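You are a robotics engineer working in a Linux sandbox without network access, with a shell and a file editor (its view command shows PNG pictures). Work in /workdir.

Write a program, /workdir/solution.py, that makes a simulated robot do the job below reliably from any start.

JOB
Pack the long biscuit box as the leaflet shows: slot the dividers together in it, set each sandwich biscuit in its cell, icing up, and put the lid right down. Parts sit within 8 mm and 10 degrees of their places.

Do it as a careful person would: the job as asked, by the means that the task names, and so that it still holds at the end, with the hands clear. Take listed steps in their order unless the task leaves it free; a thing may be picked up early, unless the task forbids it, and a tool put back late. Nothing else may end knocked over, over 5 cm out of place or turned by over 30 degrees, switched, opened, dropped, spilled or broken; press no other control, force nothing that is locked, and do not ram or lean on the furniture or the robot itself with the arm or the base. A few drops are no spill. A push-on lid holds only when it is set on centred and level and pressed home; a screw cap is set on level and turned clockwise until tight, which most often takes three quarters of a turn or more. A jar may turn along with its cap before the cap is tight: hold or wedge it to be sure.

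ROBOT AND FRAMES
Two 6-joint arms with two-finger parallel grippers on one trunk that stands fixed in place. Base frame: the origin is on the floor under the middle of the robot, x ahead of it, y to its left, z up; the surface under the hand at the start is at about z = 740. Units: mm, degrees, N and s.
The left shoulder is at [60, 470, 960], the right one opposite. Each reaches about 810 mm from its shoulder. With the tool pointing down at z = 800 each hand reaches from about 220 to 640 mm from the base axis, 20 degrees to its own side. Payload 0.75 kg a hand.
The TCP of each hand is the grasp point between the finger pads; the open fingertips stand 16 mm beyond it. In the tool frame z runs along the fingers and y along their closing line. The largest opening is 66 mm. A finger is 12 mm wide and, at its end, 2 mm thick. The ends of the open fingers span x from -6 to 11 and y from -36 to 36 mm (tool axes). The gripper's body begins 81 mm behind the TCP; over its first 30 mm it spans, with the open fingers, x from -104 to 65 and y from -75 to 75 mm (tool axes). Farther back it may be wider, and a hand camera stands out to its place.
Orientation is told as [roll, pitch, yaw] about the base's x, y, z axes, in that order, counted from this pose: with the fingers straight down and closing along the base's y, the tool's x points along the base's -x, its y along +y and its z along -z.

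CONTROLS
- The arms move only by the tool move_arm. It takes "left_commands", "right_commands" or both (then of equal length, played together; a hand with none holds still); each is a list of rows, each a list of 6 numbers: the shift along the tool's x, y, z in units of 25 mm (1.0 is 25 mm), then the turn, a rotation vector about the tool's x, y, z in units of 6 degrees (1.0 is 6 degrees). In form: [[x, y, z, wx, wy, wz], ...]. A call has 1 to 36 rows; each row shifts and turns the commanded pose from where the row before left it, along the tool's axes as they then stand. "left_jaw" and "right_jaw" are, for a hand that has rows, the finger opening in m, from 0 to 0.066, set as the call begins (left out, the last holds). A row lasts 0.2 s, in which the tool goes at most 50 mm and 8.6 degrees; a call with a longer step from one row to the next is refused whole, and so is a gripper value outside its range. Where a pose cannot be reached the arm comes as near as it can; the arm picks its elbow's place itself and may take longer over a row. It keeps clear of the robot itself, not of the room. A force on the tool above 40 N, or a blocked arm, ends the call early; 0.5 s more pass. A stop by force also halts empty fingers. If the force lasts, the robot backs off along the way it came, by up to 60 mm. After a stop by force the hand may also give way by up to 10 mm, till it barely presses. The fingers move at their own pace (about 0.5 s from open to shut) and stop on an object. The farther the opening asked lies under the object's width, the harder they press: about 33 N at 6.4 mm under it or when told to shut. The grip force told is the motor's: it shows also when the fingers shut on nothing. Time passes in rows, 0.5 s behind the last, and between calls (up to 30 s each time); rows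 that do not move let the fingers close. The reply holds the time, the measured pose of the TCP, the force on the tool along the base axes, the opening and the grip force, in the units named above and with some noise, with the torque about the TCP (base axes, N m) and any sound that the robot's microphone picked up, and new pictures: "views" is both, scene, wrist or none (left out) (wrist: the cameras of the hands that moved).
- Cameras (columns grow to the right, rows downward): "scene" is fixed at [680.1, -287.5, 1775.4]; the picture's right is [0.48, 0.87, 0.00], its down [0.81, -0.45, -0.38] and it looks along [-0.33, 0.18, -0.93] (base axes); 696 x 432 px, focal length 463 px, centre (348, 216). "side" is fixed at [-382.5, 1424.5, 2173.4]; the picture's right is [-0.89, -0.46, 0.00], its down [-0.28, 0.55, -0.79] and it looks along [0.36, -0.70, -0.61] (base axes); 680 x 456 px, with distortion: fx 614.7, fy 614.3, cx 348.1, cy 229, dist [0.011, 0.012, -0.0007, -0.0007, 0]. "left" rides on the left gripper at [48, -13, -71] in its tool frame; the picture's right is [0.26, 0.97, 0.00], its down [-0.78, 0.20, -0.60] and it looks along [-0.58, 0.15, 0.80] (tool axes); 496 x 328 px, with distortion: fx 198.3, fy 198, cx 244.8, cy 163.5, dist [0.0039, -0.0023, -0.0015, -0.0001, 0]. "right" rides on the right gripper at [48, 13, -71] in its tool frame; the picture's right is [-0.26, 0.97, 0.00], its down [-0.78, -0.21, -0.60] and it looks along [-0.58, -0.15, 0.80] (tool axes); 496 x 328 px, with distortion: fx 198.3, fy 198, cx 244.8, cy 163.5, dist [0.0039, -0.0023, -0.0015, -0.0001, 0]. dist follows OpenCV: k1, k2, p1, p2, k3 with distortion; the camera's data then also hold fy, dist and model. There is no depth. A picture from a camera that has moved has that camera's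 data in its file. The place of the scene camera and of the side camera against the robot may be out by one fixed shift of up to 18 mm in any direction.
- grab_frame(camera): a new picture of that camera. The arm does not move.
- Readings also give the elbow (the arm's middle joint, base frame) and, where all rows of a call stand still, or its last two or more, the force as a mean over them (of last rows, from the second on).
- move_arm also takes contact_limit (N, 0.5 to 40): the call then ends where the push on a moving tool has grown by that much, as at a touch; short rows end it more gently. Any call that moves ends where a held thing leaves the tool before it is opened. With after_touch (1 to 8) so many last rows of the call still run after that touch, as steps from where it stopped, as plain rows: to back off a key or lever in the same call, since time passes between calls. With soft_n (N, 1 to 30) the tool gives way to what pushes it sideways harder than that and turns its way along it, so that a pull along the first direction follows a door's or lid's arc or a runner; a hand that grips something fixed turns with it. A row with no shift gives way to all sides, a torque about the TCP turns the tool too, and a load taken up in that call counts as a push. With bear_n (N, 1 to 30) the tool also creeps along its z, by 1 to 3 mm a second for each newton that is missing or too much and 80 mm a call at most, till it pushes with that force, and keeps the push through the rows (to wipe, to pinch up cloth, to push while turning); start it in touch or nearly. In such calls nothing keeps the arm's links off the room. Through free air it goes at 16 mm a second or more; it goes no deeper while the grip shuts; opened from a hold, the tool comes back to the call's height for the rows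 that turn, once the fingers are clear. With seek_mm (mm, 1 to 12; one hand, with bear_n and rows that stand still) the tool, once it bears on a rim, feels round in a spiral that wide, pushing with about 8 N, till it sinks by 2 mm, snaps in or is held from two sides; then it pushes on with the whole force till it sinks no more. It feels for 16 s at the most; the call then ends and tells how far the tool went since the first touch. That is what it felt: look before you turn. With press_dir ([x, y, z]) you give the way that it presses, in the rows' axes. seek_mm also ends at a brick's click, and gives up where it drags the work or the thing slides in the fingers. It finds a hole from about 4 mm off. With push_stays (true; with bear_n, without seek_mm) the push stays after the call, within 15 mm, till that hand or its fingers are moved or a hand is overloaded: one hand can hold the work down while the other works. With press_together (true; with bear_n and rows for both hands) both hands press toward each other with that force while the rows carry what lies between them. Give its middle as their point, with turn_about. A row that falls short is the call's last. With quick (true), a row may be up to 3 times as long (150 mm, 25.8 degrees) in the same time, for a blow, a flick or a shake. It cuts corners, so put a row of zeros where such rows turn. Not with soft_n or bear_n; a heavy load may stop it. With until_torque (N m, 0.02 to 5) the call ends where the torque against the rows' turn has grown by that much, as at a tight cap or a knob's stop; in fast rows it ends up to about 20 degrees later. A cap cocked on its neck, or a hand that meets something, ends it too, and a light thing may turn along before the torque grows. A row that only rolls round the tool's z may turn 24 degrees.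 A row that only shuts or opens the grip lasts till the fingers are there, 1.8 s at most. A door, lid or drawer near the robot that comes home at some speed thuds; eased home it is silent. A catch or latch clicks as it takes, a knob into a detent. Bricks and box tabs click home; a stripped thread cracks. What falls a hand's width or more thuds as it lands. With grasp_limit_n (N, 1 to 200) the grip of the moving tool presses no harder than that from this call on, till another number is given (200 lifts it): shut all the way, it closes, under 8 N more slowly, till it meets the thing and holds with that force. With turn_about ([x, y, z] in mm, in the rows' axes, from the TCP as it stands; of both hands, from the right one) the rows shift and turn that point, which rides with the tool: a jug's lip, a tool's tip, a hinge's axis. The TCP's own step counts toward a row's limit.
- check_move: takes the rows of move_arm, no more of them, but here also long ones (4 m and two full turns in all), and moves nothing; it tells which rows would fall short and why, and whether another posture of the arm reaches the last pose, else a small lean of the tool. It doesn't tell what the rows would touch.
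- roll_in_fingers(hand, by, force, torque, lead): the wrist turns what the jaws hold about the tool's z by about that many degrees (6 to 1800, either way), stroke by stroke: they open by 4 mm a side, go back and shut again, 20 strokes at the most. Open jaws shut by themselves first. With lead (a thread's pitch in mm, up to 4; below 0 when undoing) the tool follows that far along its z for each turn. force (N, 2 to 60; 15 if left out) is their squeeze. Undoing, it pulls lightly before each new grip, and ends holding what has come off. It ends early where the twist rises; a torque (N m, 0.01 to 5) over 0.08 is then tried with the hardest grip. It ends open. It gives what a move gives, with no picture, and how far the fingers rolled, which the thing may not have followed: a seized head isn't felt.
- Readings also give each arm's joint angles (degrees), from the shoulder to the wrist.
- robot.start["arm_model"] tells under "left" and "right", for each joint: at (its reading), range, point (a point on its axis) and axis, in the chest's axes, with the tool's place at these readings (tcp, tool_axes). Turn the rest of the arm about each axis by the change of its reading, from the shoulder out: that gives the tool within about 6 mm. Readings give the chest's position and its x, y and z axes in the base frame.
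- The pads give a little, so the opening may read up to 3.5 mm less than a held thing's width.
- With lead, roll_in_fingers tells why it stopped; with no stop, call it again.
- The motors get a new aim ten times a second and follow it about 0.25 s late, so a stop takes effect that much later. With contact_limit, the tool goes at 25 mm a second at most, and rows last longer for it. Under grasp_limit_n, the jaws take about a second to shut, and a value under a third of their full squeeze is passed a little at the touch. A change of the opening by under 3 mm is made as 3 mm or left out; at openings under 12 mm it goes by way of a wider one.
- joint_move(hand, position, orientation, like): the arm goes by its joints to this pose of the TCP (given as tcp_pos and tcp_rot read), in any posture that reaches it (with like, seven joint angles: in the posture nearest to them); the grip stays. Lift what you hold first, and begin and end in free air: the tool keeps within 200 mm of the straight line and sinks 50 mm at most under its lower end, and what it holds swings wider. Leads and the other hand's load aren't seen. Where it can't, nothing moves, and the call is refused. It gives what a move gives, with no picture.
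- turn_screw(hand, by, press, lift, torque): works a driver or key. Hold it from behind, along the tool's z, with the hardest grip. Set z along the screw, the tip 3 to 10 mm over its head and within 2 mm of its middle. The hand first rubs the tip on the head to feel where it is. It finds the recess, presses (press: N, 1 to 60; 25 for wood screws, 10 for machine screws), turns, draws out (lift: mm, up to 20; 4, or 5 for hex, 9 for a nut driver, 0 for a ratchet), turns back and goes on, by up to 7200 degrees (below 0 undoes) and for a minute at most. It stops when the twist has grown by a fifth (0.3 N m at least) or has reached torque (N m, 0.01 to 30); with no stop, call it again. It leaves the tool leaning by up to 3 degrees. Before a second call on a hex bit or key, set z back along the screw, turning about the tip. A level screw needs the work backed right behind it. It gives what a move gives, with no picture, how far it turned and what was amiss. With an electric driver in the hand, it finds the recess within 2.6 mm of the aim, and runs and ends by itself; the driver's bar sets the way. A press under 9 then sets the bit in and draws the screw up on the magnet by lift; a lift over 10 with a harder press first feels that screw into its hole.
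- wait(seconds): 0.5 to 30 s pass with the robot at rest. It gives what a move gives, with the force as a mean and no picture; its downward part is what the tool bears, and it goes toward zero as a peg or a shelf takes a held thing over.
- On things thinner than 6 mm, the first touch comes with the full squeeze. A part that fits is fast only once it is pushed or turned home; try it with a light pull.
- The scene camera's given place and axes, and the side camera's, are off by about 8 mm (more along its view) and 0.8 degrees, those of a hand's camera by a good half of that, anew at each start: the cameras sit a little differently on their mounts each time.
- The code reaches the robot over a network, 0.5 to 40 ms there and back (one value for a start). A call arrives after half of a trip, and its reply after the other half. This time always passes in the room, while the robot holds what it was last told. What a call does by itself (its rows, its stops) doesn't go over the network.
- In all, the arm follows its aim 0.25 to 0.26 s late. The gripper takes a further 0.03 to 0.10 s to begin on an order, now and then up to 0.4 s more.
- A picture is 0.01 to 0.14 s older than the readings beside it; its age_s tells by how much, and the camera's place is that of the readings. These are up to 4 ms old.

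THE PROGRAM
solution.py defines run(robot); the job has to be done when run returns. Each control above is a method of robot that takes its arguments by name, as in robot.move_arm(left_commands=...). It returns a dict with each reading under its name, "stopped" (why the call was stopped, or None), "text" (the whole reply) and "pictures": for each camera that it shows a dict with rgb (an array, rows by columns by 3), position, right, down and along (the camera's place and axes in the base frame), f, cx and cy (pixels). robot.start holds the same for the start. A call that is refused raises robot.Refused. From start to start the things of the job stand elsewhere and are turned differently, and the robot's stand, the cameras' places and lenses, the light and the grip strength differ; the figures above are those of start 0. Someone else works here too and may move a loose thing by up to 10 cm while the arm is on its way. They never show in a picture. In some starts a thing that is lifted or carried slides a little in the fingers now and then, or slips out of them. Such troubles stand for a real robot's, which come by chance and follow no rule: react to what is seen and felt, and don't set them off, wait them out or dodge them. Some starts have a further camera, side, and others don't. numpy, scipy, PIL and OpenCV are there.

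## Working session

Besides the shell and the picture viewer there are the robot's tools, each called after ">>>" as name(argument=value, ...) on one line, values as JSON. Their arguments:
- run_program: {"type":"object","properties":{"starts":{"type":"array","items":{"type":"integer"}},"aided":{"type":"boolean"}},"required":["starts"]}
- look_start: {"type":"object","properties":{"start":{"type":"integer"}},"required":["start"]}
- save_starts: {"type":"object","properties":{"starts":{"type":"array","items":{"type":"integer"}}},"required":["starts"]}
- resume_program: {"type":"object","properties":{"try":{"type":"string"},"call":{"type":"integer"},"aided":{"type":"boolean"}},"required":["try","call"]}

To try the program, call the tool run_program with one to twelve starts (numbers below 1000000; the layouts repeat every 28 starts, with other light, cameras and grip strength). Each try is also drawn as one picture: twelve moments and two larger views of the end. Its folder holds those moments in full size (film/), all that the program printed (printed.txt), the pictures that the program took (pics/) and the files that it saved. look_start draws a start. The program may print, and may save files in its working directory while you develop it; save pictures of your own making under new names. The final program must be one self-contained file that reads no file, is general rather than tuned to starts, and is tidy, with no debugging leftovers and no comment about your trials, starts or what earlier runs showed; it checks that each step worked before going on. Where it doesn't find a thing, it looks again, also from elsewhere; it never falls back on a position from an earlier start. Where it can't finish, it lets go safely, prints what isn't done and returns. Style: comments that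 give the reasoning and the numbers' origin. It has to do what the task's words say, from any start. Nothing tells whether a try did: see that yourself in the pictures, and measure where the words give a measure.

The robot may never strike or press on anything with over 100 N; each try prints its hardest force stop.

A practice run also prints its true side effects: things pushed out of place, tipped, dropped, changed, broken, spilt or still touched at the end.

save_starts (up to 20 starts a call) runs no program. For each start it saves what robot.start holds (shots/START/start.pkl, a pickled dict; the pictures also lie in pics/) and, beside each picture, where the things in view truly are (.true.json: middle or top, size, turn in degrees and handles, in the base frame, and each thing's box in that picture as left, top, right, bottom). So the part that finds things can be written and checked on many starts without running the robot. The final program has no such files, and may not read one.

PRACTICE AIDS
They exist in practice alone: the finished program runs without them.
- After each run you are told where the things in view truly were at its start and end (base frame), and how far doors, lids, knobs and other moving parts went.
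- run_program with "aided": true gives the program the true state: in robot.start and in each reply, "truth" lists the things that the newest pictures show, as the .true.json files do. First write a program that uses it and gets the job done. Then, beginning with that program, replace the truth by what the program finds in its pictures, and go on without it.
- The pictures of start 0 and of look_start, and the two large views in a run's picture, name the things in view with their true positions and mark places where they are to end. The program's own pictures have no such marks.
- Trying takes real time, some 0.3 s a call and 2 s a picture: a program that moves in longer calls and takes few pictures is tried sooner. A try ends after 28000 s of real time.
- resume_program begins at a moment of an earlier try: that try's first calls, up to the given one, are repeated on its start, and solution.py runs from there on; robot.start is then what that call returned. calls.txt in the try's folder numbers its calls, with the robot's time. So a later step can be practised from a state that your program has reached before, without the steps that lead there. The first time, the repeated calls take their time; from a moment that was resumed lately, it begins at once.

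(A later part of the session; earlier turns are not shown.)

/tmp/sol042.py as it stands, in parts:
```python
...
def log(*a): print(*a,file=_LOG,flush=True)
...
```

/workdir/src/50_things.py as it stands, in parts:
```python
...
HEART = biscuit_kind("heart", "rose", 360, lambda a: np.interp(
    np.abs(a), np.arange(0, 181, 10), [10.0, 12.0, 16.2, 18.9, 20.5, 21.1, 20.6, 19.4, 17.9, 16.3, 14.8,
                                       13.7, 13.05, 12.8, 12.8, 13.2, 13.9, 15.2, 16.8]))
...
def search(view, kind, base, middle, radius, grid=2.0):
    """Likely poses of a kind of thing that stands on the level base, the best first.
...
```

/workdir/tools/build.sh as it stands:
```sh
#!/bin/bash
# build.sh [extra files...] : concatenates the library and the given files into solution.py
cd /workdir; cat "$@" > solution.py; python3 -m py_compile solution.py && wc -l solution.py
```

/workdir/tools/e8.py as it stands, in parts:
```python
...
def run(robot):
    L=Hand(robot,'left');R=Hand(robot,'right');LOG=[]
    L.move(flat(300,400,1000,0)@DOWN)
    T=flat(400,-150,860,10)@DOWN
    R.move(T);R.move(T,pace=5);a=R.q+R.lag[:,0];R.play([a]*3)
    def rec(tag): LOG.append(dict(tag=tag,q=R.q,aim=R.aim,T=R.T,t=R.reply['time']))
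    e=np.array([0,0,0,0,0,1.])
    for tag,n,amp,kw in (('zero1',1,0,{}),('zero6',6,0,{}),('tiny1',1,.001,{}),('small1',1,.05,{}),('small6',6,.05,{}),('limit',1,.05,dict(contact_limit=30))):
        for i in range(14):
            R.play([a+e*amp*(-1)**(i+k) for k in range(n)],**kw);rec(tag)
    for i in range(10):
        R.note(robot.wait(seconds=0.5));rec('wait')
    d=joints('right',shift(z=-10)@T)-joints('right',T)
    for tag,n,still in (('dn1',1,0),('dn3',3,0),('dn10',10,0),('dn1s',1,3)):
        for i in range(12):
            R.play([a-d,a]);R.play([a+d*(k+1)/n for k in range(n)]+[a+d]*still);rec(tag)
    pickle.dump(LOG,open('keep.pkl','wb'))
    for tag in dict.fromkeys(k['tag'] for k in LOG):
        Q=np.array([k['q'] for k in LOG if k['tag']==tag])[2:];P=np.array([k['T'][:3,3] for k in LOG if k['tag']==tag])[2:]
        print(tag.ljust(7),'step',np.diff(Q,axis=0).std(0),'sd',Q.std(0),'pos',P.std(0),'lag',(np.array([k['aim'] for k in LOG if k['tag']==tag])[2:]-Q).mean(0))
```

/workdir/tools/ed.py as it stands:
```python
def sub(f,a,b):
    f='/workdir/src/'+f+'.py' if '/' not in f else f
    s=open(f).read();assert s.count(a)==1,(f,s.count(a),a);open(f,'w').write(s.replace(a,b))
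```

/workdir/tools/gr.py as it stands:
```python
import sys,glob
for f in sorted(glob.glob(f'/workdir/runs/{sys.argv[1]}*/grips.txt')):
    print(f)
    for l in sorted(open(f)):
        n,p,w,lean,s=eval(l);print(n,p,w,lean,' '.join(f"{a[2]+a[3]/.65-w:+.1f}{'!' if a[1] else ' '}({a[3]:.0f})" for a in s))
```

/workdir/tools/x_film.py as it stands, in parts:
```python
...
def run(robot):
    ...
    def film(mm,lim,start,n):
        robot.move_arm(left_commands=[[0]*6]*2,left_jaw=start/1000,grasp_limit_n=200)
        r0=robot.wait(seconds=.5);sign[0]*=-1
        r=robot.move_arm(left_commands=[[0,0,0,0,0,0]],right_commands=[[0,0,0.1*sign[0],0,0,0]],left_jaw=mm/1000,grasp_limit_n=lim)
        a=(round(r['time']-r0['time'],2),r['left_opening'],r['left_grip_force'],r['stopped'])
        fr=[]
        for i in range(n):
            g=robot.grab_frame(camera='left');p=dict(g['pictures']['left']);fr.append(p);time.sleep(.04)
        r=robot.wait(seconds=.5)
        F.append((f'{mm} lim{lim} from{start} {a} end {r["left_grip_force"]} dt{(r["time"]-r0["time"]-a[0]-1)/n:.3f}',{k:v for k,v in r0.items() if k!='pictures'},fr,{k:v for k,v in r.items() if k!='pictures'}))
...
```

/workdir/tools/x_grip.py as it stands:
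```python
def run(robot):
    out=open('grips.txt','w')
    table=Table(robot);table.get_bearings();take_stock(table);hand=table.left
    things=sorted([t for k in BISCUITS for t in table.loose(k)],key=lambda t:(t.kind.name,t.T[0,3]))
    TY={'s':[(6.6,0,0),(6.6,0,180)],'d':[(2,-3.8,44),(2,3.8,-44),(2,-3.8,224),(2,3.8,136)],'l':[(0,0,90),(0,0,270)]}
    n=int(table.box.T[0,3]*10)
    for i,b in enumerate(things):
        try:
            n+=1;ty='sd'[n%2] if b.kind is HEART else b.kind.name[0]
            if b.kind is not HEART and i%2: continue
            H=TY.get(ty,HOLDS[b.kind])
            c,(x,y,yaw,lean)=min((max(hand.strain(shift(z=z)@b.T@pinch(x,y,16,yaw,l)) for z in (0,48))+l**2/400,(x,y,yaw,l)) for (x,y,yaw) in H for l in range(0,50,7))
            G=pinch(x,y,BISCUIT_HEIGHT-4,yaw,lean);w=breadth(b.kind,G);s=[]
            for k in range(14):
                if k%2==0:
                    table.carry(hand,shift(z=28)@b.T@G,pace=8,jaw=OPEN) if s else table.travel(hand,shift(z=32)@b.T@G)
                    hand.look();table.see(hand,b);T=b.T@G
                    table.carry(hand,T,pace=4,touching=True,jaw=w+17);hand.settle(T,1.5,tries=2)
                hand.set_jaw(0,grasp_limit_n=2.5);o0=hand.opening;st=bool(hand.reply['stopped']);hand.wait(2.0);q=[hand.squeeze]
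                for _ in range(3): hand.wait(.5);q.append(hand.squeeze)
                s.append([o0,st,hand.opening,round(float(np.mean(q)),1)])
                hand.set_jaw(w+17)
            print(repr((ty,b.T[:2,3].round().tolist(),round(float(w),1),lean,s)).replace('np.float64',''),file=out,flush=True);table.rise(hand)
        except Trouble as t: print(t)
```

>>> run_program(starts=[118,126,121,92])

```text
start 118: the program ran to its end; ended at 1254 s after 782 calls; force stops 0; side effects: gb flower5 broken; gb heart6 broken; gb flower8 broken; gb heart9 broken; picture: runs/056_start118/film.png
truly, at the start (base frame, mm): long biscuit box middle [365.0, -124.0, 757.0], turned -101.0 degrees; long divider middle [337.0, -433.0, 759.0], turned -91.0 degrees; short divider middle [468.0, -360.0, 759.0], turned -1.0 degrees; short divider middle [467.0, -410.0, 759.0], turned -1.0 degrees; short divider middle [467.0, -460.0, 759.0], turned -1.0 degrees; short divider middle [466.0, -510.0, 759.0], turned -1.0 degrees; heart sandwich biscuit middle [357.0, 142.0, 754.0], turned -104.0 degrees; flower sandwich biscuit middle [325.0, 286.0, 754.0], turned -104.0 degrees; round sandwich biscuit middle [501.0, 175.0, 754.0], turned -104.0 degrees; heart sandwich biscuit middle [389.0, 271.0, 754.0], turned -104.0 degrees; flower sandwich biscuit middle [421.0, 127.0, 754.0], turned -104.0 degrees; flower sandwich biscuit middle [309.0, 222.0, 754.0], turned -104.0 degrees; heart sandwich biscuit middle [453.0, 255.0, 754.0], turned -104.0 degrees; round sandwich biscuit middle [485.0, 111.0, 754.0], turned -104.0 degrees; flower sandwich biscuit middle [373.0, 206.0, 754.0], turned -104.0 degrees; heart sandwich biscuit middle [293.0, 158.0,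 754.0], turned -104.0 degrees
truly, at the end (base frame, mm): long biscuit box middle [365.0, -124.0, 757.0], turned -101.0 degrees; long divider middle [337.0, -433.0, 759.0], turned -91.0 degrees; short divider middle [468.0, -360.0, 759.0], turned -1.0 degrees; short divider middle [467.0, -410.0, 759.0], turned -1.0 degrees; short divider middle [467.0, -460.0, 759.0], turned -1.0 degrees; short divider middle [466.0, -510.0, 759.0], turned -1.0 degrees; heart sandwich biscuit middle [357.0, 150.0, 754.0], turned -115.0 degrees; flower sandwich biscuit middle [325.0, 286.0, 754.0], turned -104.0 degrees; round sandwich biscuit middle [502.0, 175.0, 754.0], turned -104.0 degrees; heart sandwich biscuit middle [383.0, 272.0, 754.0], turned -97.0 degrees; flower sandwich biscuit middle [422.0, 127.0, 754.0], turned -104.0 degrees; flower sandwich biscuit middle [308.0, 221.0, 754.0], turned -107.0 degrees; heart sandwich biscuit middle [453.0, 259.0, 754.0], turned -121.0 degrees; round sandwich biscuit middle [482.0, 114.0, 754.0], turned -103.0 degrees; flower sandwich biscuit middle [372.0, 207.0, 754.0], turned -106.0 degrees; heart sandwich biscuit middle [297.0, 166.0, 754.0], turned -109.0 degrees

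start 126: the program ran to its end; ended at 1257 s after 794 calls; force stops 0; side effects: none; picture: runs/056_start126/film.png
truly, at the start (base frame, mm): long biscuit box middle [374.0, 8.0, 757.0], turned -84.0 degrees; long divider middle [343.0, -357.0, 759.0], turned -83.0 degrees; short divider middle [463.0, -267.0, 759.0], turned 7.0 degrees; short divider middle [469.0, -317.0, 759.0], turned 7.0 degrees; short divider middle [475.0, -367.0, 759.0], turned 7.0 degrees; short divider middle [481.0, -416.0, 759.0], turned 7.0 degrees; heart sandwich biscuit middle [375.0, 214.0, 754.0], turned -93.0 degrees; flower sandwich biscuit middle [315.0, 349.0, 754.0], turned -93.0 degrees; round sandwich biscuit middle [510.0, 273.0, 754.0], turned -93.0 degrees; heart sandwich biscuit middle [381.0, 345.0, 754.0], turned -93.0 degrees; flower sandwich biscuit middle [440.0, 210.0, 754.0], turned -93.0 degrees; flower sandwich biscuit middle [312.0, 283.0, 754.0], turned -93.0 degrees; heart sandwich biscuit middle [447.0, 342.0, 754.0], turned -93.0 degrees; round sandwich biscuit middle [506.0, 207.0, 754.0], turned -93.0 degrees; flower sandwich biscuit middle [378.0, 279.0, 754.0], turned -93.0 degrees; heart sandwich biscuit middle [309.0, 217.0, 754.0], turned -93.0 degrees
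truly, at the end (base frame, mm): long biscuit box middle [374.0, 8.0, 757.0], turned -84.0 degrees; long divider middle [343.0, -357.0, 759.0], turned -83.0 degrees; short divider middle [463.0, -267.0, 759.0], turned 7.0 degrees; short divider middle [469.0, -317.0, 759.0], turned 7.0 degrees; short divider middle [475.0, -367.0, 759.0], turned 7.0 degrees; short divider middle [481.0, -416.0, 759.0], turned 7.0 degrees; heart sandwich biscuit middle [364.0, 215.0, 754.0], turned -107.0 degrees; flower sandwich biscuit middle [314.0, 348.0, 754.0], turned -93.0 degrees; round sandwich biscuit middle [508.0, 272.0, 754.0], turned -93.0 degrees; heart sandwich biscuit middle [374.0, 341.0, 754.0], turned -89.0 degrees; flower sandwich biscuit middle [439.0, 209.0, 754.0], turned -93.0 degrees; flower sandwich biscuit middle [309.0, 280.0, 754.0], turned -91.0 degrees; heart sandwich biscuit middle [436.0, 338.0, 754.0], turned -108.0 degrees; round sandwich biscuit middle [506.0, 202.0, 754.0], turned -92.0 degrees; flower sandwich biscuit middle [374.0, 275.0, 754.0], turned -86.0 degrees; heart sandwich biscuit middle [307.0, 215.0, 754.0], turned -90.0 degrees

start 121: the program ran to its end; ended at 1254 s after 772 calls; force stops 0; side effects: gb heart3 broken; picture: runs/056_start121/film.png
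truly, at the start (base frame, mm): long biscuit box middle [473.0, -119.0, 757.0], turned -99.0 degrees; long divider middle [443.0, -420.0, 759.0], turned -104.0 degrees; short divider middle [598.0, -411.0, 759.0], turned -24.0 degrees; short divider middle [578.0, -457.0, 759.0], turned -24.0 degrees; short divider middle [558.0, -503.0, 759.0], turned -24.0 degrees; short divider middle [538.0, -549.0, 759.0], turned -24.0 degrees; heart sandwich biscuit middle [522.0, 114.0, 754.0], turned -82.0 degrees; flower sandwich biscuit middle [438.0, 235.0, 754.0], turned -82.0 degrees; round sandwich biscuit middle [644.0, 197.0, 754.0], turned -82.0 degrees; heart sandwich biscuit middle [504.0, 244.0, 754.0], turned -82.0 degrees; flower sandwich biscuit middle [587.0, 122.0, 754.0], turned -82.0 degrees; flower sandwich biscuit middle [447.0, 170.0, 754.0], turned -82.0 degrees; heart sandwich biscuit middle [569.0, 253.0, 754.0], turned -82.0 degrees; round sandwich biscuit middle [652.0, 131.0, 754.0], turned -82.0 degrees; flower sandwich biscuit middle [513.0, 179.0, 754.0], turned -82.0 degrees; heart sandwich biscuit middle [456.0, 105.0, 754.0], turned -82.0 degrees
truly, at the end (base frame, mm): long biscuit box middle [473.0, -119.0, 757.0], turned -99.0 degrees; long divider middle [443.0, -420.0, 759.0], turned -104.0 degrees; short divider middle [598.0, -411.0, 759.0], turned -24.0 degrees; short divider middle [578.0, -457.0, 759.0], turned -24.0 degrees; short divider middle [558.0, -503.0, 759.0], turned -24.0 degrees; short divider middle [538.0, -549.0, 759.0], turned -24.0 degrees; heart sandwich biscuit middle [521.0, 106.0, 754.0], turned -76.0 degrees; flower sandwich biscuit middle [436.0, 238.0, 754.0], turned -81.0 degrees; round sandwich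 biscuit middle [650.0, 194.0, 754.0], turned -82.0 degrees; heart sandwich biscuit middle [500.0, 255.0, 754.0], turned -87.0 degrees; flower sandwich biscuit middle [588.0, 122.0, 754.0], turned -82.0 degrees; flower sandwich biscuit middle [448.0, 170.0, 754.0], turned -82.0 degrees; heart sandwich biscuit middle [636.0, 255.0, 754.0], turned -78.0 degrees; round sandwich biscuit middle [653.0, 131.0, 754.0], turned -82.0 degrees; flower sandwich biscuit middle [518.0, 186.0, 754.0], turned -79.0 degrees; heart sandwich biscuit middle [458.0, 104.0, 754.0], turned -81.0 degrees

start 92: the program ran to its end; ended at 1263 s after 786 calls; force stops 0; side effects: gb flower1 broken; gb round2 broken; gb heart6 broken; picture: runs/056_start92/film.png
truly, at the start (base frame, mm): long biscuit box middle [372.0, -60.0, 757.0], turned -85.0 degrees; long divider middle [315.0, -402.0, 759.0], turned 93.0 degrees; short divider middle [495.0, -292.0, 759.0], turned 7.0 degrees; short divider middle [501.0, -342.0, 759.0], turned 7.0 degrees; short divider middle [507.0, -392.0, 759.0], turned 7.0 degrees; short divider middle [512.0, -441.0, 759.0], turned 7.0 degrees; heart sandwich biscuit middle [410.0, 176.0, 754.0], turned -76.0 degrees; flower sandwich biscuit middle [313.0, 287.0, 754.0], turned -76.0 degrees; round sandwich biscuit middle [522.0, 273.0, 754.0], turned -76.0 degrees; heart sandwich biscuit middle [377.0, 304.0, 754.0], turned -76.0 degrees; flower sandwich biscuit middle [474.0, 192.0, 754.0], turned -76.0 degrees; flower sandwich biscuit middle [330.0, 223.0, 754.0], turned -76.0 degrees; heart sandwich biscuit middle [441.0, 320.0, 754.0], turned -76.0 degrees; round sandwich biscuit middle [538.0, 209.0, 754.0], turned -76.0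 degrees; flower sandwich biscuit middle [394.0, 240.0, 754.0], turned -76.0 degrees; heart sandwich biscuit middle [346.0, 159.0, 754.0], turned -76.0 degrees
truly, at the end (base frame, mm): long biscuit box middle [372.0, -60.0, 757.0], turned -85.0 degrees; long divider middle [315.0, -402.0, 759.0], turned 93.0 degrees; short divider middle [495.0, -292.0, 759.0], turned 7.0 degrees; short divider middle [501.0, -342.0, 759.0], turned 7.0 degrees; short divider middle [507.0, -392.0, 759.0], turned 7.0 degrees; short divider middle [512.0, -441.0, 759.0], turned 7.0 degrees; heart sandwich biscuit middle [412.0, 177.0, 754.0], turned -90.0 degrees; flower sandwich biscuit middle [311.0, 290.0, 754.0], turned -72.0 degrees; round sandwich biscuit middle [523.0, 267.0, 754.0], turned -64.0 degrees; heart sandwich biscuit middle [382.0, 301.0, 754.0], turned -71.0 degrees; flower sandwich biscuit middle [474.0, 192.0, 754.0], turned -76.0 degrees; flower sandwich biscuit middle [330.0, 223.0, 754.0], turned -76.0 degrees; heart sandwich biscuit middle [446.0, 320.0, 754.0], turned -76.0 degrees; round sandwich biscuit middle [538.0, 209.0, 754.0], turned -76.0 degrees; flower sandwich biscuit middle [397.0, 236.0, 754.0], turned -73.0 degrees; heart sandwich biscuit middle [346.0, 167.0, 754.0], turned -76.0 degrees
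```

```bash
cd /workdir && tools/build.sh src/*.py; python3 tools/gr.py 056
```

```text
1583 solution.py
/workdir/runs/056_start118/grips.txt
d [299.0, 166.0] 34.5 0 +0.4 (4) -0.2 (4) -1.3 (4) -1.4 (4) -2.6 (5) -3.0 (4) -3.5 (4) -4.3 (3) -4.5 (2) -4.5 (2) -2.6 (5) -4.2 (3) -2.9 (4) -4.4 (2)
d [386.0, 273.0] 34.5 0 +1.4 (4) +1.0 (4) +1.1 (4) +1.0 (4) -0.5 (2) +1.3 (5) +0.7 (4) +0.1 (4) +0.1 (4) +0.1 (4) -0.1 (4) -0.3 (4) -0.0 (4) +0.5 (4)
f [307.0, 224.0] 34.5 0 +0.7 (4) +0.2 (4) -0.5 (4) -1.0 (2) +0.2 (4) -0.0 (4) -0.5 (4) -1.1 (4) +0.3 (5) -0.6 (4) -0.3 (4) -0.5 (4) -1.1 (4) -1.6 (4)
f [371.0, 211.0] 34.5 0 +0.9 (4) +0.2 (2) +0.4 (4) +0.7 (4) -0.0 (4) -0.0 (4) -0.5 (4) -1.5 (3) -1.1 (4) -0.8 (4) -1.4 (4) -1.1 (4) -2.4 (3) -0.9 (5)
r [488.0, 115.0] 37.8 7 -0.3 (4) -1.1 (4) -0.3 (4) -0.4 (4) -0.3 (4) -0.6 (4) -0.3 (4) -1.7 (2) -0.9 (4) -0.4 (5) -2.3 (2) -1.0 (4) -0.8 (4) -1.8 (3)
s [359.0, 155.0] 38.0 0 -0.6 (3) -0.7 (3) -0.7 (2) -0.7 (3) -1.0 (4) -1.8 (2) -0.7 (4) -1.6 (2) -1.0 (3) -1.8 (2) -1.6 (3) -1.8 (2) -1.3 (3) -0.5 (4)
s [456.0, 261.0] 38.0 0 -1.0 (2) -0.7 (3) -1.1 (4) -1.5 (4) -0.9 (4) -1.8 (4) -2.7 (4) -2.5 (4) -3.6 (2) -2.4 (4) -2.4 (4) -2.1 (4) -2.4 (4) -3.0 (4)
/workdir/runs/056_start121/grips.txt
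d [448.0, 102.0] 34.5 0 +0.4 (2) +0.6 (4) -0.2 (2) +0.4 (3) +0.3 (2) +0.7 (3) +0.8 (4) +0.6 (4) +0.8 (4) +0.4 (4) -0.0 (4) +0.3 (4) -0.2 (2) -0.7 (2)
d [511.0, 103.0] 34.5 7 +1.1 (4) +1.1 (4) +0.4 (4) +0.2 (4) -0.5 (3) -0.8 (2) -0.4 (2) -0.7 (3) -0.0 (4) +0.6 (4) -0.6 (3) -0.3 (4) +0.5 (4) -1.3 (1)
f [429.0, 232.0] 34.5 0 +0.7 (3) -0.2 (2) +0.7 (4) -0.5 (2) +0.4 (3) -0.6 (2) +0.1 (3) +0.2 (3) +0.2 (3) -0.4 (2) +0.3 (4) +0.3 (4) -0.0 (4) -0.6 (3)
f [509.0, 183.0] 34.5 0 +1.2 (4) +0.4 (3) +1.1 (4) +0.7 (4) +0.0 (2) -0.0 (2) +0.5 (3) +0.8 (4) +0.7 (4) -0.4 (3) -0.1 (3) +0.3 (2) +0.9 (4) -0.3 (4)
r [642.0, 191.0] 37.8 21 -0.7 (4) -0.3 (4) -0.6 (4) -0.6 (4) -0.8 (4) -1.3 (3) -0.9 (3) -1.3 (2) -1.2 (3) -1.0 (3) -0.7 (4) -1.1 (4) -1.9 (4) -2.5 (3)
s [496.0, 248.0] 38.0 0 -0.7 (2) +0.3 (4) -1.2 (4) -1.6 (4) -2.7 (3) -2.4 (4) -2.1 (5) -2.4 (4) -2.4 (4) -2.8 (4) -2.7 (4) -3.3 (4) -4.1 (2) -2.9 (4)
s [556.0, 248.0] 38.0 7 -29.4 (6) -38.0 (0) -38.0 (0) -11.4 (17) -26.6 (7) -37.8 (0) -37.8 (0) -37.8 (0) -28.9 (6) -37.8 (0) -28.6 (6) -38.0 (0) -37.8 (0) -37.8 (0)
/workdir/runs/056_start126/grips.txt
d [310.0, 211.0] 34.5 0 +1.2 (2) +1.1 (2) +1.1 (2) +2.0 (4) +1.1 (3) +1.0 (2) +2.3 (4) +3.2 (5) +0.8 (1) +2.9 (5) +0.9 (2) +0.8 (2) +1.9 (4) +1.1 (3)
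d [379.0, 340.0] 34.5 0 +1.2 (2) +1.2 (2) +2.1 (4) +1.4 (3) +1.3 (2) +2.4 (4) +1.3 (2) +1.9 (4) +2.7 (4) +2.9 (5) +2.1 (4) +0.9 (2) +1.1 (2) +1.4 (2)
f [313.0, 279.0] 34.5 0 +0.9 (2) +2.5 (4) +2.5 (4) +2.1 (4) +2.9 (5) +0.6 (2) +2.2 (4) +0.8 (2) +2.2 (4) +0.8 (2) +2.4 (4) +2.8 (5) +1.5 (3) +1.3 (3)
f [379.0, 275.0] 34.5 0 +2.5 (4) +2.9 (4) +1.9 (4) +1.4 (2) +1.1 (2) +1.8 (2) +1.1 (2) +2.5 (4) +0.7 (2) +1.7 (3) +3.0 (5) +1.2 (2) +3.4 (5) +2.3 (4)
r [504.0, 205.0] 37.8 0 +0.7 (5) -0.6 (2) +0.8 (5) +0.6 (4) +0.7 (5) -0.2 (4) -0.1 (4) -0.2 (3) +0.1 (4) +0.9 (5) +0.9 (5) +0.8 (4) -0.6 (2) -1.2 (2)
s [367.0, 215.0] 38.0 0 +1.0 (3) +1.7 (4) +0.8 (2) +1.9 (5) +1.3 (5) +0.2 (3) -0.0 (3) +0.5 (4) +0.7 (4) +0.1 (3) +1.2 (5) +0.3 (3) +1.1 (5) -0.1 (3)
s [435.0, 341.0] 38.0 0 +1.4 (4) +0.7 (3) +1.8 (4) +0.6 (3) +0.3 (2) +1.9 (5) +1.0 (3) +1.7 (5) +0.4 (2) +2.0 (5) +0.5 (3) +1.7 (4) +0.4 (2) +1.0 (4)
/workdir/runs/056_start92/grips.txt
d [387.0, 300.0] 34.5 0 +1.1 (4) +0.9 (4) +0.0 (3) +0.9 (4) -0.2 (1) +0.9 (4) +0.9 (4) -0.2 (3) -0.2 (2) +0.9 (4) +0.9 (4) -0.3 (2) +0.6 (5) +0.6 (5)
d [449.0, 320.0] 34.5 0 +0.4 (4) +0.1 (4) -0.5 (4) -0.8 (4) -1.0 (4) -1.0 (4) -1.3 (4) -1.2 (4) -1.8 (4) -1.7 (4) -2.5 (3) -2.1 (3) -2.0 (4) -1.8 (4)
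f [314.0, 289.0] 34.5 0 +0.2 (4) -1.0 (2) -1.0 (3) -1.5 (2) -0.7 (4) -1.0 (4) -0.8 (5) -1.0 (4) -1.7 (4) -0.8 (4) -1.0 (5) -2.8 (2) -1.7 (4) -1.5 (4)
f [395.0, 238.0] 34.5 0 +1.0 (4) +0.2 (4) +0.9 (4) +0.6 (4) +0.8 (4) +0.0 (4) -1.5 (1) +0.3 (5) +0.5 (5) +0.1 (4) -0.0 (4) -0.6 (4) -0.6 (4) +0.2 (5)
r [522.0, 270.0] 37.0 0 -1.1 (2) -1.5 (4) -1.7 (3) -1.8 (3) -1.2 (4) -1.9 (4) -1.3 (5) -2.4 (4) -3.3 (3) -3.6 (3) -3.1 (4) -3.8 (2) -3.2 (4) -2.7 (4)
s [346.0, 169.0] 38.0 0 -0.3 (2) -0.9 (2) -0.9 (2) -0.4 (2) -0.7 (2) -0.1 (3) -0.2 (2) -0.8 (4) -1.0 (2) -1.5 (2) -2.0 (2) -1.7 (2) -1.2 (2) -1.5 (2)
s [407.0, 180.0] 38.0 0 -0.6 (3) -0.5 (3) -0.2 (4) -0.8 (2) -0.6 (2) -0.5 (3) -0.3 (3) -0.7 (3) -0.5 (3) -0.6 (3) -0.9 (3) -1.0 (2) -0.1 (4) -1.7 (2)
```

```bash
cd /workdir && cat > tools/t51.py <<'EOF'
import glob,re,sys,numpy as np
for f in sorted(glob.glob(f'/workdir/runs/{sys.argv[1]}*/log.txt')):
    L=open(f).read().split('\n');out=[]
    for i,l in enumerate(L):
        m=re.match(r'shut (\w+) ([\d.]+) ([\d.]+) \(([\d.]+),\) \[(.*?)\] yaw (\S+) tilt (\S+) (\S+)',l)
        if m and float(m[4])<8:
            ky=next((re.search(r'-> (\w+).*\[(.*?)\] yaw (\S+)',x) for x in L[i::-1] if '-> ' in x),None)
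            s=[(float(m[2]),float(m[3]))]
            for x in L[i+1:]:
                n=re.match(r'look \d+ (\w+) t=\S+ open (\S+) sq (\S+)',x)
                if x.startswith('shut') or (n and (n[1]!=m[1] or float(n[2])>45)): break
                if n: s.append((float(n[2]),float(n[3])))
            g=int(round(((float(m[6])-float(ky[3]))%180)/45))%4
            nom={'heart':37.7 if g==0 else 35.3,'flower':35.4,'round':36.7}[ky[1]]
            d=nom-np.mean([o+q/.65 for o,q in s[1:] or s])
            if d>float(sys.argv[2]): print(f.split('/')[-2],m[1][0],ky[1],g,f'dent {d:.1f}',s,'lean',m[8])
EOF
python3 tools/t51.py '04[246]' 1.5
```

```text
042_start118 r flower 2 dent 1.6 [(28.6, 4.3), (28.3, 3.6), (28.3, 3.5)] lean 0.05
042_start118 l heart 3 dent 2.6 [(26.6, 3.0), (26.9, 3.8)] lean 0.08
042_start118 r heart 3 dent 3.7 [(28.8, 2.0), (28.8, 1.8), (28.8, 1.8)] lean 0.03
042_start120 l heart 3 dent 3.3 [(0.0, 20.8)] lean -27.91
042_start121 r heart 1 dent 1.6 [(31.4, 2.2), (31.0, 1.9), (31.0, 1.6)] lean -20.92
042_start127 r flower 3 dent 5.2 [(0.0, 19.6)] lean -0.37
044_start121 l heart 3 dent 1.6 [(32.6, 1.6), (32.6, 0.7)] lean 0.27
046_start121 l flower 3 dent 1.5 [(29.4, 3.6), (29.4, 2.9)] lean 0.16
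```

```bash
cd /workdir && python3 - <<'EOF'
import glob,re,collections
for f in sorted(glob.glob('runs/04[246]*/calls.txt')):
    C=[l.split() for l in open(f)]
    # grips: move_arm followed by a 1.0 s wait
    s=[];i=0
    W=[i for i,c in enumerate(C) if c[3]=='wait' and abs(float(c[1])-float(C[i-1][1])-1.0)<.25]
    grp=[]
    for w in W:
        if grp and w-grp[-1][-1]==2: grp[-1].append(w)
        else: grp.append([w])
    L=[l for l in open(f.replace('calls','log')) if l.startswith('shut')]
    if len(L)==len(grp):
        print(f.split('/')[1],' '.join(f"{l.split()[2]}/{l.split()[3]}"+'*'*(len(g)-1) for l,g in zip(L,grp) if '(2.5' in l))
    else: print(f,len(L),len(grp),[len(g) for g in grp])
EOF
```

```text
runs/042_start116/calls.txt 23 0 []
runs/042_start117/calls.txt 24 0 []
runs/042_start118/calls.txt 21 0 []
runs/042_start119/calls.txt 20 0 []
runs/042_start120/calls.txt 20 0 []
runs/042_start121/calls.txt 23 0 []
runs/042_start122/calls.txt 20 0 []
runs/042_start123/calls.txt 25 0 []
runs/042_start124/calls.txt 16 0 []
runs/042_start125/calls.txt 22 0 []
runs/042_start126/calls.txt 10 0 []
runs/042_start127/calls.txt 16 0 []
runs/044_start119/calls.txt 19 0 []
runs/044_start121/calls.txt 23 0 []
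runs/044_start123/calls.txt 24 0 []
runs/044_start124/calls.txt 22 0 []
runs/044_start126/calls.txt 19 0 []
runs/044_start127/calls.txt 22 0 []
runs/046_start117/calls.txt 24 0 []
runs/046_start118/calls.txt 20 0 []
runs/046_start121/calls.txt 22 0 []
runs/046_start122/calls.txt 21 0 []
runs/046_start124/calls.txt 23 0 []
runs/046_start126/calls.txt 16 0 []
```

```bash
cd /workdir && python3 - <<'EOF'
import glob,re,collections
for f in sorted(glob.glob('runs/04[246]*/calls.txt')):
    C=[l.split() for l in open(f)]
    W=[i for i,c in enumerate(C) if c[3]=='wait']
    grp=[]
    for w in W:
        if grp and w-grp[-1][-1]==2: grp[-1].append(w)
        else: grp.append([w])
    L=[l for l in open(f.replace('calls','log')) if l.startswith('shut')]
    T=lambda i:float(C[i][1])
    if len(L)==len(grp):
        print(f.split('/')[1],' '.join(f"{l.split()[2]}/{l.split()[3]}"+'*'*(len(g)-1)+f"({T(g[0]-1)-T(g[0]-2):.1f})" for l,g in zip(L,grp) if '(2.5' in l))
    else: print(f,len(L),len(grp),[len(g) for g in grp])
EOF
```

```text
042_start116 33.1/1.7(2.6) 29.3/1.7(2.3) 31.2/4.9(2.7) 30.6/4.2(2.9) 32.6/5.0(2.7) 30.2/4.9(2.7) 31.2/2.9(1.9) 30.2/4.4(2.8) 31.0/3.6(2.8) 31.8/4.2(3.0) 30.1/5.4(2.5) 33.0/1.2(2.1) 30.2/4.7(2.6) 30.6/4.1(2.7)
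042_start117 31.2/2.3(2.6) 32.1/2.3(3.0) 31.2/2.9(2.7) 32.7/1.9(2.1) 32.4/1.9(2.8) 31.5/1.7(2.7) 34.8/1.9(2.8) 30.9/3.1(2.7) 32.1/1.5(2.8) 32.1/2.2(2.5) 31.8/2.0(2.7) 33.3/2.8(2.7) 33.0/1.8(3.0) 33.6/1.8(2.8) 32.1/2.1(2.6) 32.1/1.4(2.6) 32.4/1.9(2.5) 32.4/1.2(2.7)
042_start118 30.0/3.4(3.0) 28.8/3.7(2.6) 30.0/4.4(3.5) 28.3/5.2(2.7) 32.9/3.0(2.2) 30.2/3.3(2.5) 28.6/4.3(2.5) 27.6/4.1(2.6) 32.6/1.6(2.5) 30.7/4.7(3.3) 28.6/4.0(2.5) 28.6/4.3(2.8) 26.6/3.0(2.7) 28.8/2.0(3.0)
042_start119 29.5/4.9(2.6) 28.8/4.6(2.7) 30.1/5.6(2.8) 31.0/3.9(2.7) 29.1/4.8(2.9) 31.6/2.2(3.3) 28.9/4.3(2.4) 29.8/4.9(2.9) 30.7/5.2(2.8) 30.0/4.2(2.7) 30.0/4.6(2.5) 30.2/3.5(2.6) 29.8/3.8(3.2) 29.9/4.1(2.7)
042_start120 29.6/4.9(2.7) 29.8/4.3(3.0) 31.7/3.7(2.9) 0.0/20.8(3.8) 29.2/4.9(2.7) 31.9/4.6(2.8) 29.8/4.4(3.0) 32.3/1.6(2.3) 31.1/3.0(2.0) 30.4/3.9(2.6) 31.5/3.9(2.8) 30.9/3.2(1.9) 30.0/4.3(2.6) 30.0/4.7(2.6)
042_start121 32.6/1.2(2.4) 31.4/2.2(2.8) 29.8/3.6(2.6) 34.2/1.5(2.7) 31.7/2.7(2.7) 29.8/3.3(3.0) 32.6/3.5(1.9) 32.0/1.9(2.6) 30.1/3.3(2.1) 29.1/4.2(2.6) 30.7/2.9(2.6) 31.0/3.7(2.6) 31.4/3.3(2.6) 30.1/3.6(2.7) 30.4/3.1(2.6) 32.3/0.9(2.6) 29.8/3.2(2.4)
042_start122 31.1/2.9(2.8) 31.3/2.9(2.9) 32.7/2.2(2.2) 31.5/2.7(2.8) 33.4/3.6(2.9) 31.5/1.7(2.2) 30.8/3.0(2.9) 31.5/2.2(2.8) 31.5/2.8(2.5) 32.0/2.4(2.7) 30.8/3.1(3.1) 30.8/7.6(2.2) 31.3/2.8(2.8) 30.6/1.2(2.1)
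042_start123 28.9/3.9(2.7) 29.2/3.5(3.0) 29.2/4.7(2.5) 30.3/3.7(3.0) 30.3/4.8(2.7) 29.6/3.7(2.8) 32.9/2.5(2.1) 32.6/1.5(2.5) 29.6/4.2(2.7) 29.6/3.6(2.4) 28.5/5.3(2.9) 33.7/2.1(2.1) 30.7/4.5(3.0) 30.7/4.4(2.6) 29.2/3.8(2.4) 28.9/4.7(2.9) 28.9/4.4(2.4) 30.3/2.5(2.7)
042_start124 32.1/2.6(2.7) 30.8/3.1(2.1) 33.1/2.1(2.6) 32.4/2.7(3.0) 32.1/2.4(2.2) 31.1/2.4(2.6) 32.0/2.7(2.3) 32.5/1.6(2.3) 33.1/1.9(2.7) 33.5/1.6(2.7) 33.9/1.6(2.7)
042_start125 31.5/2.0(2.9) 28.5/4.6(2.7) 30.0/4.7(2.7) 31.5/2.9(2.8) 29.5/4.2(2.4) 33.0/3.2(2.1) 30.0/2.7(2.1) 30.0/3.4(2.7) 31.0/2.8(2.0) 29.0/4.2(2.9) 32.8/2.8(2.1) 30.5/4.4(2.7) 30.8/3.9(3.1) 28.8/4.0(2.6) 27.8/3.7(2.5) 28.8/4.0(2.3)
042_start126 29.7/1.7(2.2) 32.9/2.1(2.2) 30.9/4.6(2.6) 33.1/2.0(2.1) 31.3/3.1(2.0)
042_start127 32.9/2.1(2.6) 31.4/2.4(2.8) 32.9/2.8(3.0) 32.4/2.9(2.7) 31.7/2.3(2.8) 30.7/3.6(2.8) 31.2/2.7(2.6) 32.2/1.6(2.8) 0.0/19.6(3.1) 31.7/2.3(5.8)
044_start119 29.4/4.2(3.1) 29.6/4.5(2.8) 30.6/5.2(2.7) 30.4/4.5(2.7) 32.2/2.0(2.7) 29.4/4.4(2.7) 29.9/4.3(2.7) 29.8/4.0(3.4) 30.9/4.1(3.4) 31.2/3.8(2.8) 28.5/3.9(2.7) 30.0/3.8(2.8) 29.7/4.7(2.8)
044_start121 28.8/4.2(2.6) 32.6/1.5(2.7) 29.4/3.5(2.9) 30.1/3.4(2.9) 31.4/3.1(2.6) 32.6/1.6(2.8) 30.1/10.0(2.6) 29.4/4.0(2.5) 28.2/4.6(2.8) 30.1/3.5(3.0) 29.4/4.0(2.6) 32.0/2.4(2.4) 31.0/4.2(2.7) 30.1/3.4(2.3) 30.7/2.7(2.9) 30.1/3.3(2.4) 29.4/3.8(2.8)
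044_start123 28.9/4.2(2.8) 28.9/4.8(2.6) 28.1/4.0(2.6) 31.1/3.4(2.6) 31.1/3.9(2.9) 27.8/3.7(2.6) 29.6/1.9(2.1) 30.0/4.5(2.7) 29.6/3.8(2.7) 30.0/4.0(2.4) 28.5/5.2(2.6) 33.7/2.7(2.1) 31.1/4.1(2.7) 30.3/4.3(2.8) 30.3/3.0(2.7) 30.0/2.8(2.6) 29.2/3.6(2.4) 29.2/4.3(2.7)
044_start124 32.4/1.9(2.7) 32.2/2.1(2.1) 33.5/1.9(2.7) 33.8/1.8(2.7) 31.5/2.9(2.7) 32.2/1.6(2.6) 31.9/2.0(2.7) 31.9/2.1(2.5) 32.0/1.9(3.1) 34.1/2.2(2.4) 31.5/6.5(2.1) 32.5/1.3(2.8) 32.2/1.1(2.1) 31.9/2.2(2.7) 32.5/1.5(2.5)
044_start126 30.1/4.6(2.8) 33.0/2.1(2.0) 34.0/1.7(3.1) 30.1/4.1(2.7) 33.0/2.0(2.1) 31.3/3.4(2.0) 30.8/3.6(2.9) 31.5/2.1(2.1) 32.4/1.9(2.5) 33.1/1.3(2.1) 33.1/1.1(2.1) 28.9/2.4(2.2)
044_start127 31.9/2.4(2.2) 31.2/3.0(2.7) 33.1/2.1(2.7) 32.2/2.8(2.7) 30.2/3.3(2.0) 31.7/2.7(2.7) 30.5/3.5(2.7) 30.5/3.7(2.8) 31.2/2.6(2.5) 33.8/1.7(2.7) 32.6/2.5(2.7) 30.0/4.0(2.7) 32.4/2.0(2.6) 30.0/1.6(2.2) 31.4/2.4(1.9)
046_start117 32.4/1.8(2.3) 32.1/1.6(2.4) 32.1/2.0(2.4) 34.2/1.5(2.6) 33.9/1.0(2.7) 31.8/2.3(2.1) 34.5/2.1(2.7) 32.7/1.6(2.6) 31.2/2.4(2.3) 32.4/1.4(2.9) 31.8/2.4(2.6) 33.9/2.0(2.8) 33.0/3.0(2.9) 33.3/1.7(3.0) 32.1/1.6(2.5) 31.2/2.8(2.7) 32.4/1.7(2.6) 31.8/1.7(2.6)
046_start118 30.0/3.4(2.6) 28.6/4.7(2.7) 30.7/4.4(2.7) 28.6/4.8(3.0) 33.6/2.2(1.9) 29.0/4.3(2.6) 30.0/3.3(2.1) 29.0/4.3(2.7) 30.2/3.1(2.6) 31.0/3.8(2.7) 29.8/4.0(2.9) 29.3/4.0(2.9) 29.5/2.8(2.8) 28.6/4.3(2.6)
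046_start121 32.6/2.1(2.7) 29.8/3.9(2.6) 31.4/4.3(3.0) 33.9/1.1(2.8) 29.4/4.4(2.6) 33.9/1.9(2.1) 29.4/3.6(2.8) 29.4/4.3(2.7) 30.1/3.5(2.7) 29.8/3.7(2.4) 33.0/1.4(2.6) 30.1/3.3(2.7) 30.4/3.5(2.7) 31.4/1.8(2.6) 28.8/2.7(2.4) 30.7/1.8(2.9)
046_start122 32.2/2.1(2.7) 31.1/2.6(2.4) 31.7/4.2(2.8) 31.5/3.0(2.9) 33.4/3.3(2.8) 31.5/2.0(2.1) 30.6/3.2(2.6) 30.6/4.0(2.8) 32.0/2.6(2.7) 33.6/2.1(2.3) 31.1/3.6(2.7) 32.2/1.9(2.6) 32.4/1.1(2.7) 31.7/2.7(2.1)
046_start124 32.2/2.3(2.5) 31.3/2.4(2.7) 34.6/1.6(2.7) 32.6/2.4(2.1) 32.1/2.3(3.0) 32.4/1.9(2.1) 31.7/2.1(2.0) 32.1/1.3(2.7) 31.9/2.3(2.7) 32.0/2.1(2.7) 33.7/1.2(2.9) 32.5/2.1(2.0) 31.9/1.8(2.7) 32.0/2.1(2.1) 33.7/1.1*(2.8) 31.7/1.8(2.1)
046_start126 28.9/4.5(2.4) 30.4/5.0(2.8) 34.4/1.7(2.8) 29.5/1.6(2.0) 32.9/1.6(2.1) 31.2/2.9(1.9) 30.6/4.4(2.5) 30.8/5.4(2.4) 30.0/4.6(2.8) 29.8/8.9(2.1)
```

```bash
cd /workdir && python3 - <<'EOF'
exec(open('tools/ed.py').read())
f='/workdir/tools/x_grip.py'
sub(f,"n+=1;ty='sd'[n%2] if b.kind is HEART else b.kind.name[0]\n            if b.kind is not HEART and i%2: continue","n+=1;ty='d' if b.kind is HEART else b.kind.name[0];lim=(1.0,1.4,1.9)[n%3]")
sub(f,"grasp_limit_n=2.5","grasp_limit_n=lim")
sub(f,"repr((ty,","repr((f'{lim}{ty}',")
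sub(f,"range(14)","range(12)")
sub(f,"k%2==0","k%3==0")
EOF
tools/build.sh src/*.py tools/x_grip.py
```

```text
1607 solution.py
```

>>> run_program(starts=[118,92,123])

```text
start 118: the program ran to its end; ended at 1429 s after 889 calls; force stops 0; side effects: gb heart0 broken; gb flower1 broken; gb round2 broken; gb heart6 broken; picture: runs/057_start118/film.png
truly, at the start (base frame, mm): long biscuit box middle [365.0, -124.0, 757.0], turned -101.0 degrees; long divider middle [337.0, -433.0, 759.0], turned -91.0 degrees; short divider middle [468.0, -360.0, 759.0], turned -1.0 degrees; short divider middle [467.0, -410.0, 759.0], turned -1.0 degrees; short divider middle [467.0, -460.0, 759.0], turned -1.0 degrees; short divider middle [466.0, -510.0, 759.0], turned -1.0 degrees; heart sandwich biscuit middle [357.0, 142.0, 754.0], turned -104.0 degrees; flower sandwich biscuit middle [325.0, 286.0, 754.0], turned -104.0 degrees; round sandwich biscuit middle [501.0, 175.0, 754.0], turned -104.0 degrees; heart sandwich biscuit middle [389.0, 271.0, 754.0], turned -104.0 degrees; flower sandwich biscuit middle [421.0, 127.0, 754.0], turned -104.0 degrees; flower sandwich biscuit middle [309.0, 222.0, 754.0], turned -104.0 degrees; heart sandwich biscuit middle [453.0, 255.0, 754.0], turned -104.0 degrees; round sandwich biscuit middle [485.0, 111.0, 754.0], turned -104.0 degrees; flower sandwich biscuit middle [373.0, 206.0, 754.0], turned -104.0 degrees; heart sandwich biscuit middle [293.0, 158.0, 754.0], turned -104.0 degrees
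truly, at the end (base frame, mm): long biscuit box middle [365.0, -124.0, 757.0], turned -101.0 degrees; long divider middle [337.0, -433.0, 759.0], turned -91.0 degrees; short divider middle [468.0, -360.0, 759.0], turned -1.0 degrees; short divider middle [467.0, -410.0, 759.0], turned -1.0 degrees; short divider middle [467.0, -460.0, 759.0], turned -1.0 degrees; short divider middle [466.0, -510.0, 759.0], turned -1.0 degrees; heart sandwich biscuit middle [353.0, 140.0, 754.0], turned -104.0 degrees; flower sandwich biscuit middle [322.0, 284.0, 754.0], turned -103.0 degrees; round sandwich biscuit middle [497.0, 176.0, 754.0], turned -115.0 degrees; heart sandwich biscuit middle [387.0, 266.0, 754.0], turned -98.0 degrees; flower sandwich biscuit middle [415.0, 128.0, 754.0], turned -103.0 degrees; flower sandwich biscuit middle [302.0, 221.0, 754.0], turned -107.0 degrees; heart sandwich biscuit middle [446.0, 249.0, 754.0], turned -101.0 degrees; round sandwich biscuit middle [481.0, 110.0, 754.0], turned -104.0 degrees; flower sandwich biscuit middle [371.0, 202.0, 754.0], turned -102.0 degrees; heart sandwich biscuit middle [293.0, 158.0, 754.0], turned -104.0 degrees

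start 92: the program ran to its end; ended at 1433 s after 895 calls; force stops 0; side effects: gb flower1 broken; gb round2 broken; gb heart6 broken; gb heart9 broken; picture: runs/057_start92/film.png
truly, at the start (base frame, mm): long biscuit box middle [372.0, -60.0, 757.0], turned -85.0 degrees; long divider middle [315.0, -402.0, 759.0], turned 93.0 degrees; short divider middle [495.0, -292.0, 759.0], turned 7.0 degrees; short divider middle [501.0, -342.0, 759.0], turned 7.0 degrees; short divider middle [507.0, -392.0, 759.0], turned 7.0 degrees; short divider middle [512.0, -441.0, 759.0], turned 7.0 degrees; heart sandwich biscuit middle [410.0, 176.0, 754.0], turned -76.0 degrees; flower sandwich biscuit middle [313.0, 287.0, 754.0], turned -76.0 degrees; round sandwich biscuit middle [522.0, 273.0, 754.0], turned -76.0 degrees; heart sandwich biscuit middle [377.0, 304.0, 754.0], turned -76.0 degrees; flower sandwich biscuit middle [474.0, 192.0, 754.0], turned -76.0 degrees; flower sandwich biscuit middle [330.0, 223.0, 754.0], turned -76.0 degrees; heart sandwich biscuit middle [441.0, 320.0, 754.0], turned -76.0 degrees; round sandwich biscuit middle [538.0, 209.0, 754.0], turned -76.0 degrees; flower sandwich biscuit middle [394.0, 240.0, 754.0], turned -76.0 degrees; heart sandwich biscuit middle [346.0, 159.0, 754.0], turned -76.0 degrees
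truly, at the end (base frame, mm): long biscuit box middle [372.0, -60.0, 757.0], turned -85.0 degrees; long divider middle [315.0, -402.0, 759.0], turned 93.0 degrees; short divider middle [495.0, -292.0, 759.0], turned 7.0 degrees; short divider middle [501.0, -342.0, 759.0], turned 7.0 degrees; short divider middle [507.0, -392.0, 759.0], turned 7.0 degrees; short divider middle [512.0, -441.0, 759.0], turned 7.0 degrees; heart sandwich biscuit middle [407.0, 175.0, 754.0], turned -73.0 degrees; flower sandwich biscuit middle [314.0, 290.0, 754.0], turned -73.0 degrees; round sandwich biscuit middle [523.0, 273.0, 754.0], turned -71.0 degrees; heart sandwich biscuit middle [388.0, 299.0, 754.0], turned -72.0 degrees; flower sandwich biscuit middle [457.0, 256.0, 754.0], turned -77.0 degrees; flower sandwich biscuit middle [337.0, 215.0, 754.0], turned -72.0 degrees; heart sandwich biscuit middle [446.0, 321.0, 754.0], turned -74.0 degrees; round sandwich biscuit middle [527.0, 219.0, 754.0], turned -120.0 degrees; flower sandwich biscuit middle [397.0, 239.0, 754.0], turned -74.0 degrees; heart sandwich biscuit middle [347.0, 163.0, 754.0], turned -76.0 degrees

start 123: the program ran to its end; ended at 1396 s after 891 calls; force stops 0; side effects: gb flower5 broken; picture: runs/057_start123/film.png
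truly, at the start (base frame, mm): long biscuit box middle [492.0, -148.0, 757.0], turned -87.0 degrees; long divider middle [432.0, -457.0, 759.0], turned -102.0 degrees; short divider middle [575.0, -410.0, 759.0], turned -12.0 degrees; short divider middle [565.0, -459.0, 759.0], turned -12.0 degrees; short divider middle [554.0, -508.0, 759.0], turned -12.0 degrees; short divider middle [544.0, -557.0, 759.0], turned -12.0 degrees; heart sandwich biscuit middle [488.0, 84.0, 754.0], turned -101.0 degrees; flower sandwich biscuit middle [449.0, 226.0, 754.0], turned -101.0 degrees; round sandwich biscuit middle [630.0, 122.0, 754.0], turned -101.0 degrees; heart sandwich biscuit middle [514.0, 213.0, 754.0], turned -101.0 degrees; flower sandwich biscuit middle [552.0, 70.0, 754.0], turned -101.0 degrees; flower sandwich biscuit middle [436.0, 161.0, 754.0], turned -101.0 degrees; heart sandwich biscuit middle [578.0, 200.0, 754.0], turned -101.0 degrees; round sandwich biscuit middle [617.0, 57.0, 754.0], turned -101.0 degrees; flower sandwich biscuit middle [501.0, 148.0, 754.0], turned -101.0 degrees; heart sandwich biscuit middle [423.0, 97.0, 754.0], turned -101.0 degrees
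truly, at the end (base frame, mm): long biscuit box middle [492.0, -148.0, 757.0], turned -87.0 degrees; long divider middle [432.0, -457.0, 759.0], turned -102.0 degrees; short divider middle [575.0, -410.0, 759.0], turned -12.0 degrees; short divider middle [565.0, -459.0, 759.0], turned -12.0 degrees; short divider middle [554.0, -508.0, 759.0], turned -12.0 degrees; short divider middle [544.0, -557.0, 759.0], turned -12.0 degrees; heart sandwich biscuit middle [481.0, 80.0, 754.0], turned -97.0 degrees; flower sandwich biscuit middle [445.0, 220.0, 754.0], turned -100.0 degrees; round sandwich biscuit middle [639.0, 119.0, 754.0], turned -107.0 degrees; heart sandwich biscuit middle [514.0, 207.0, 754.0], turned -94.0 degrees; flower sandwich biscuit middle [554.0, 65.0, 754.0], turned -98.0 degrees; flower sandwich biscuit middle [434.0, 158.0, 754.0], turned -101.0 degrees; heart sandwich biscuit middle [571.0, 192.0, 754.0], turned -96.0 degrees; round sandwich biscuit middle [622.0, 54.0, 754.0], turned -101.0 degrees; flower sandwich biscuit middle [502.0, 143.0, 754.0], turned -100.0 degrees; heart sandwich biscuit middle [422.0, 92.0, 754.0], turned -99.0 degrees
```

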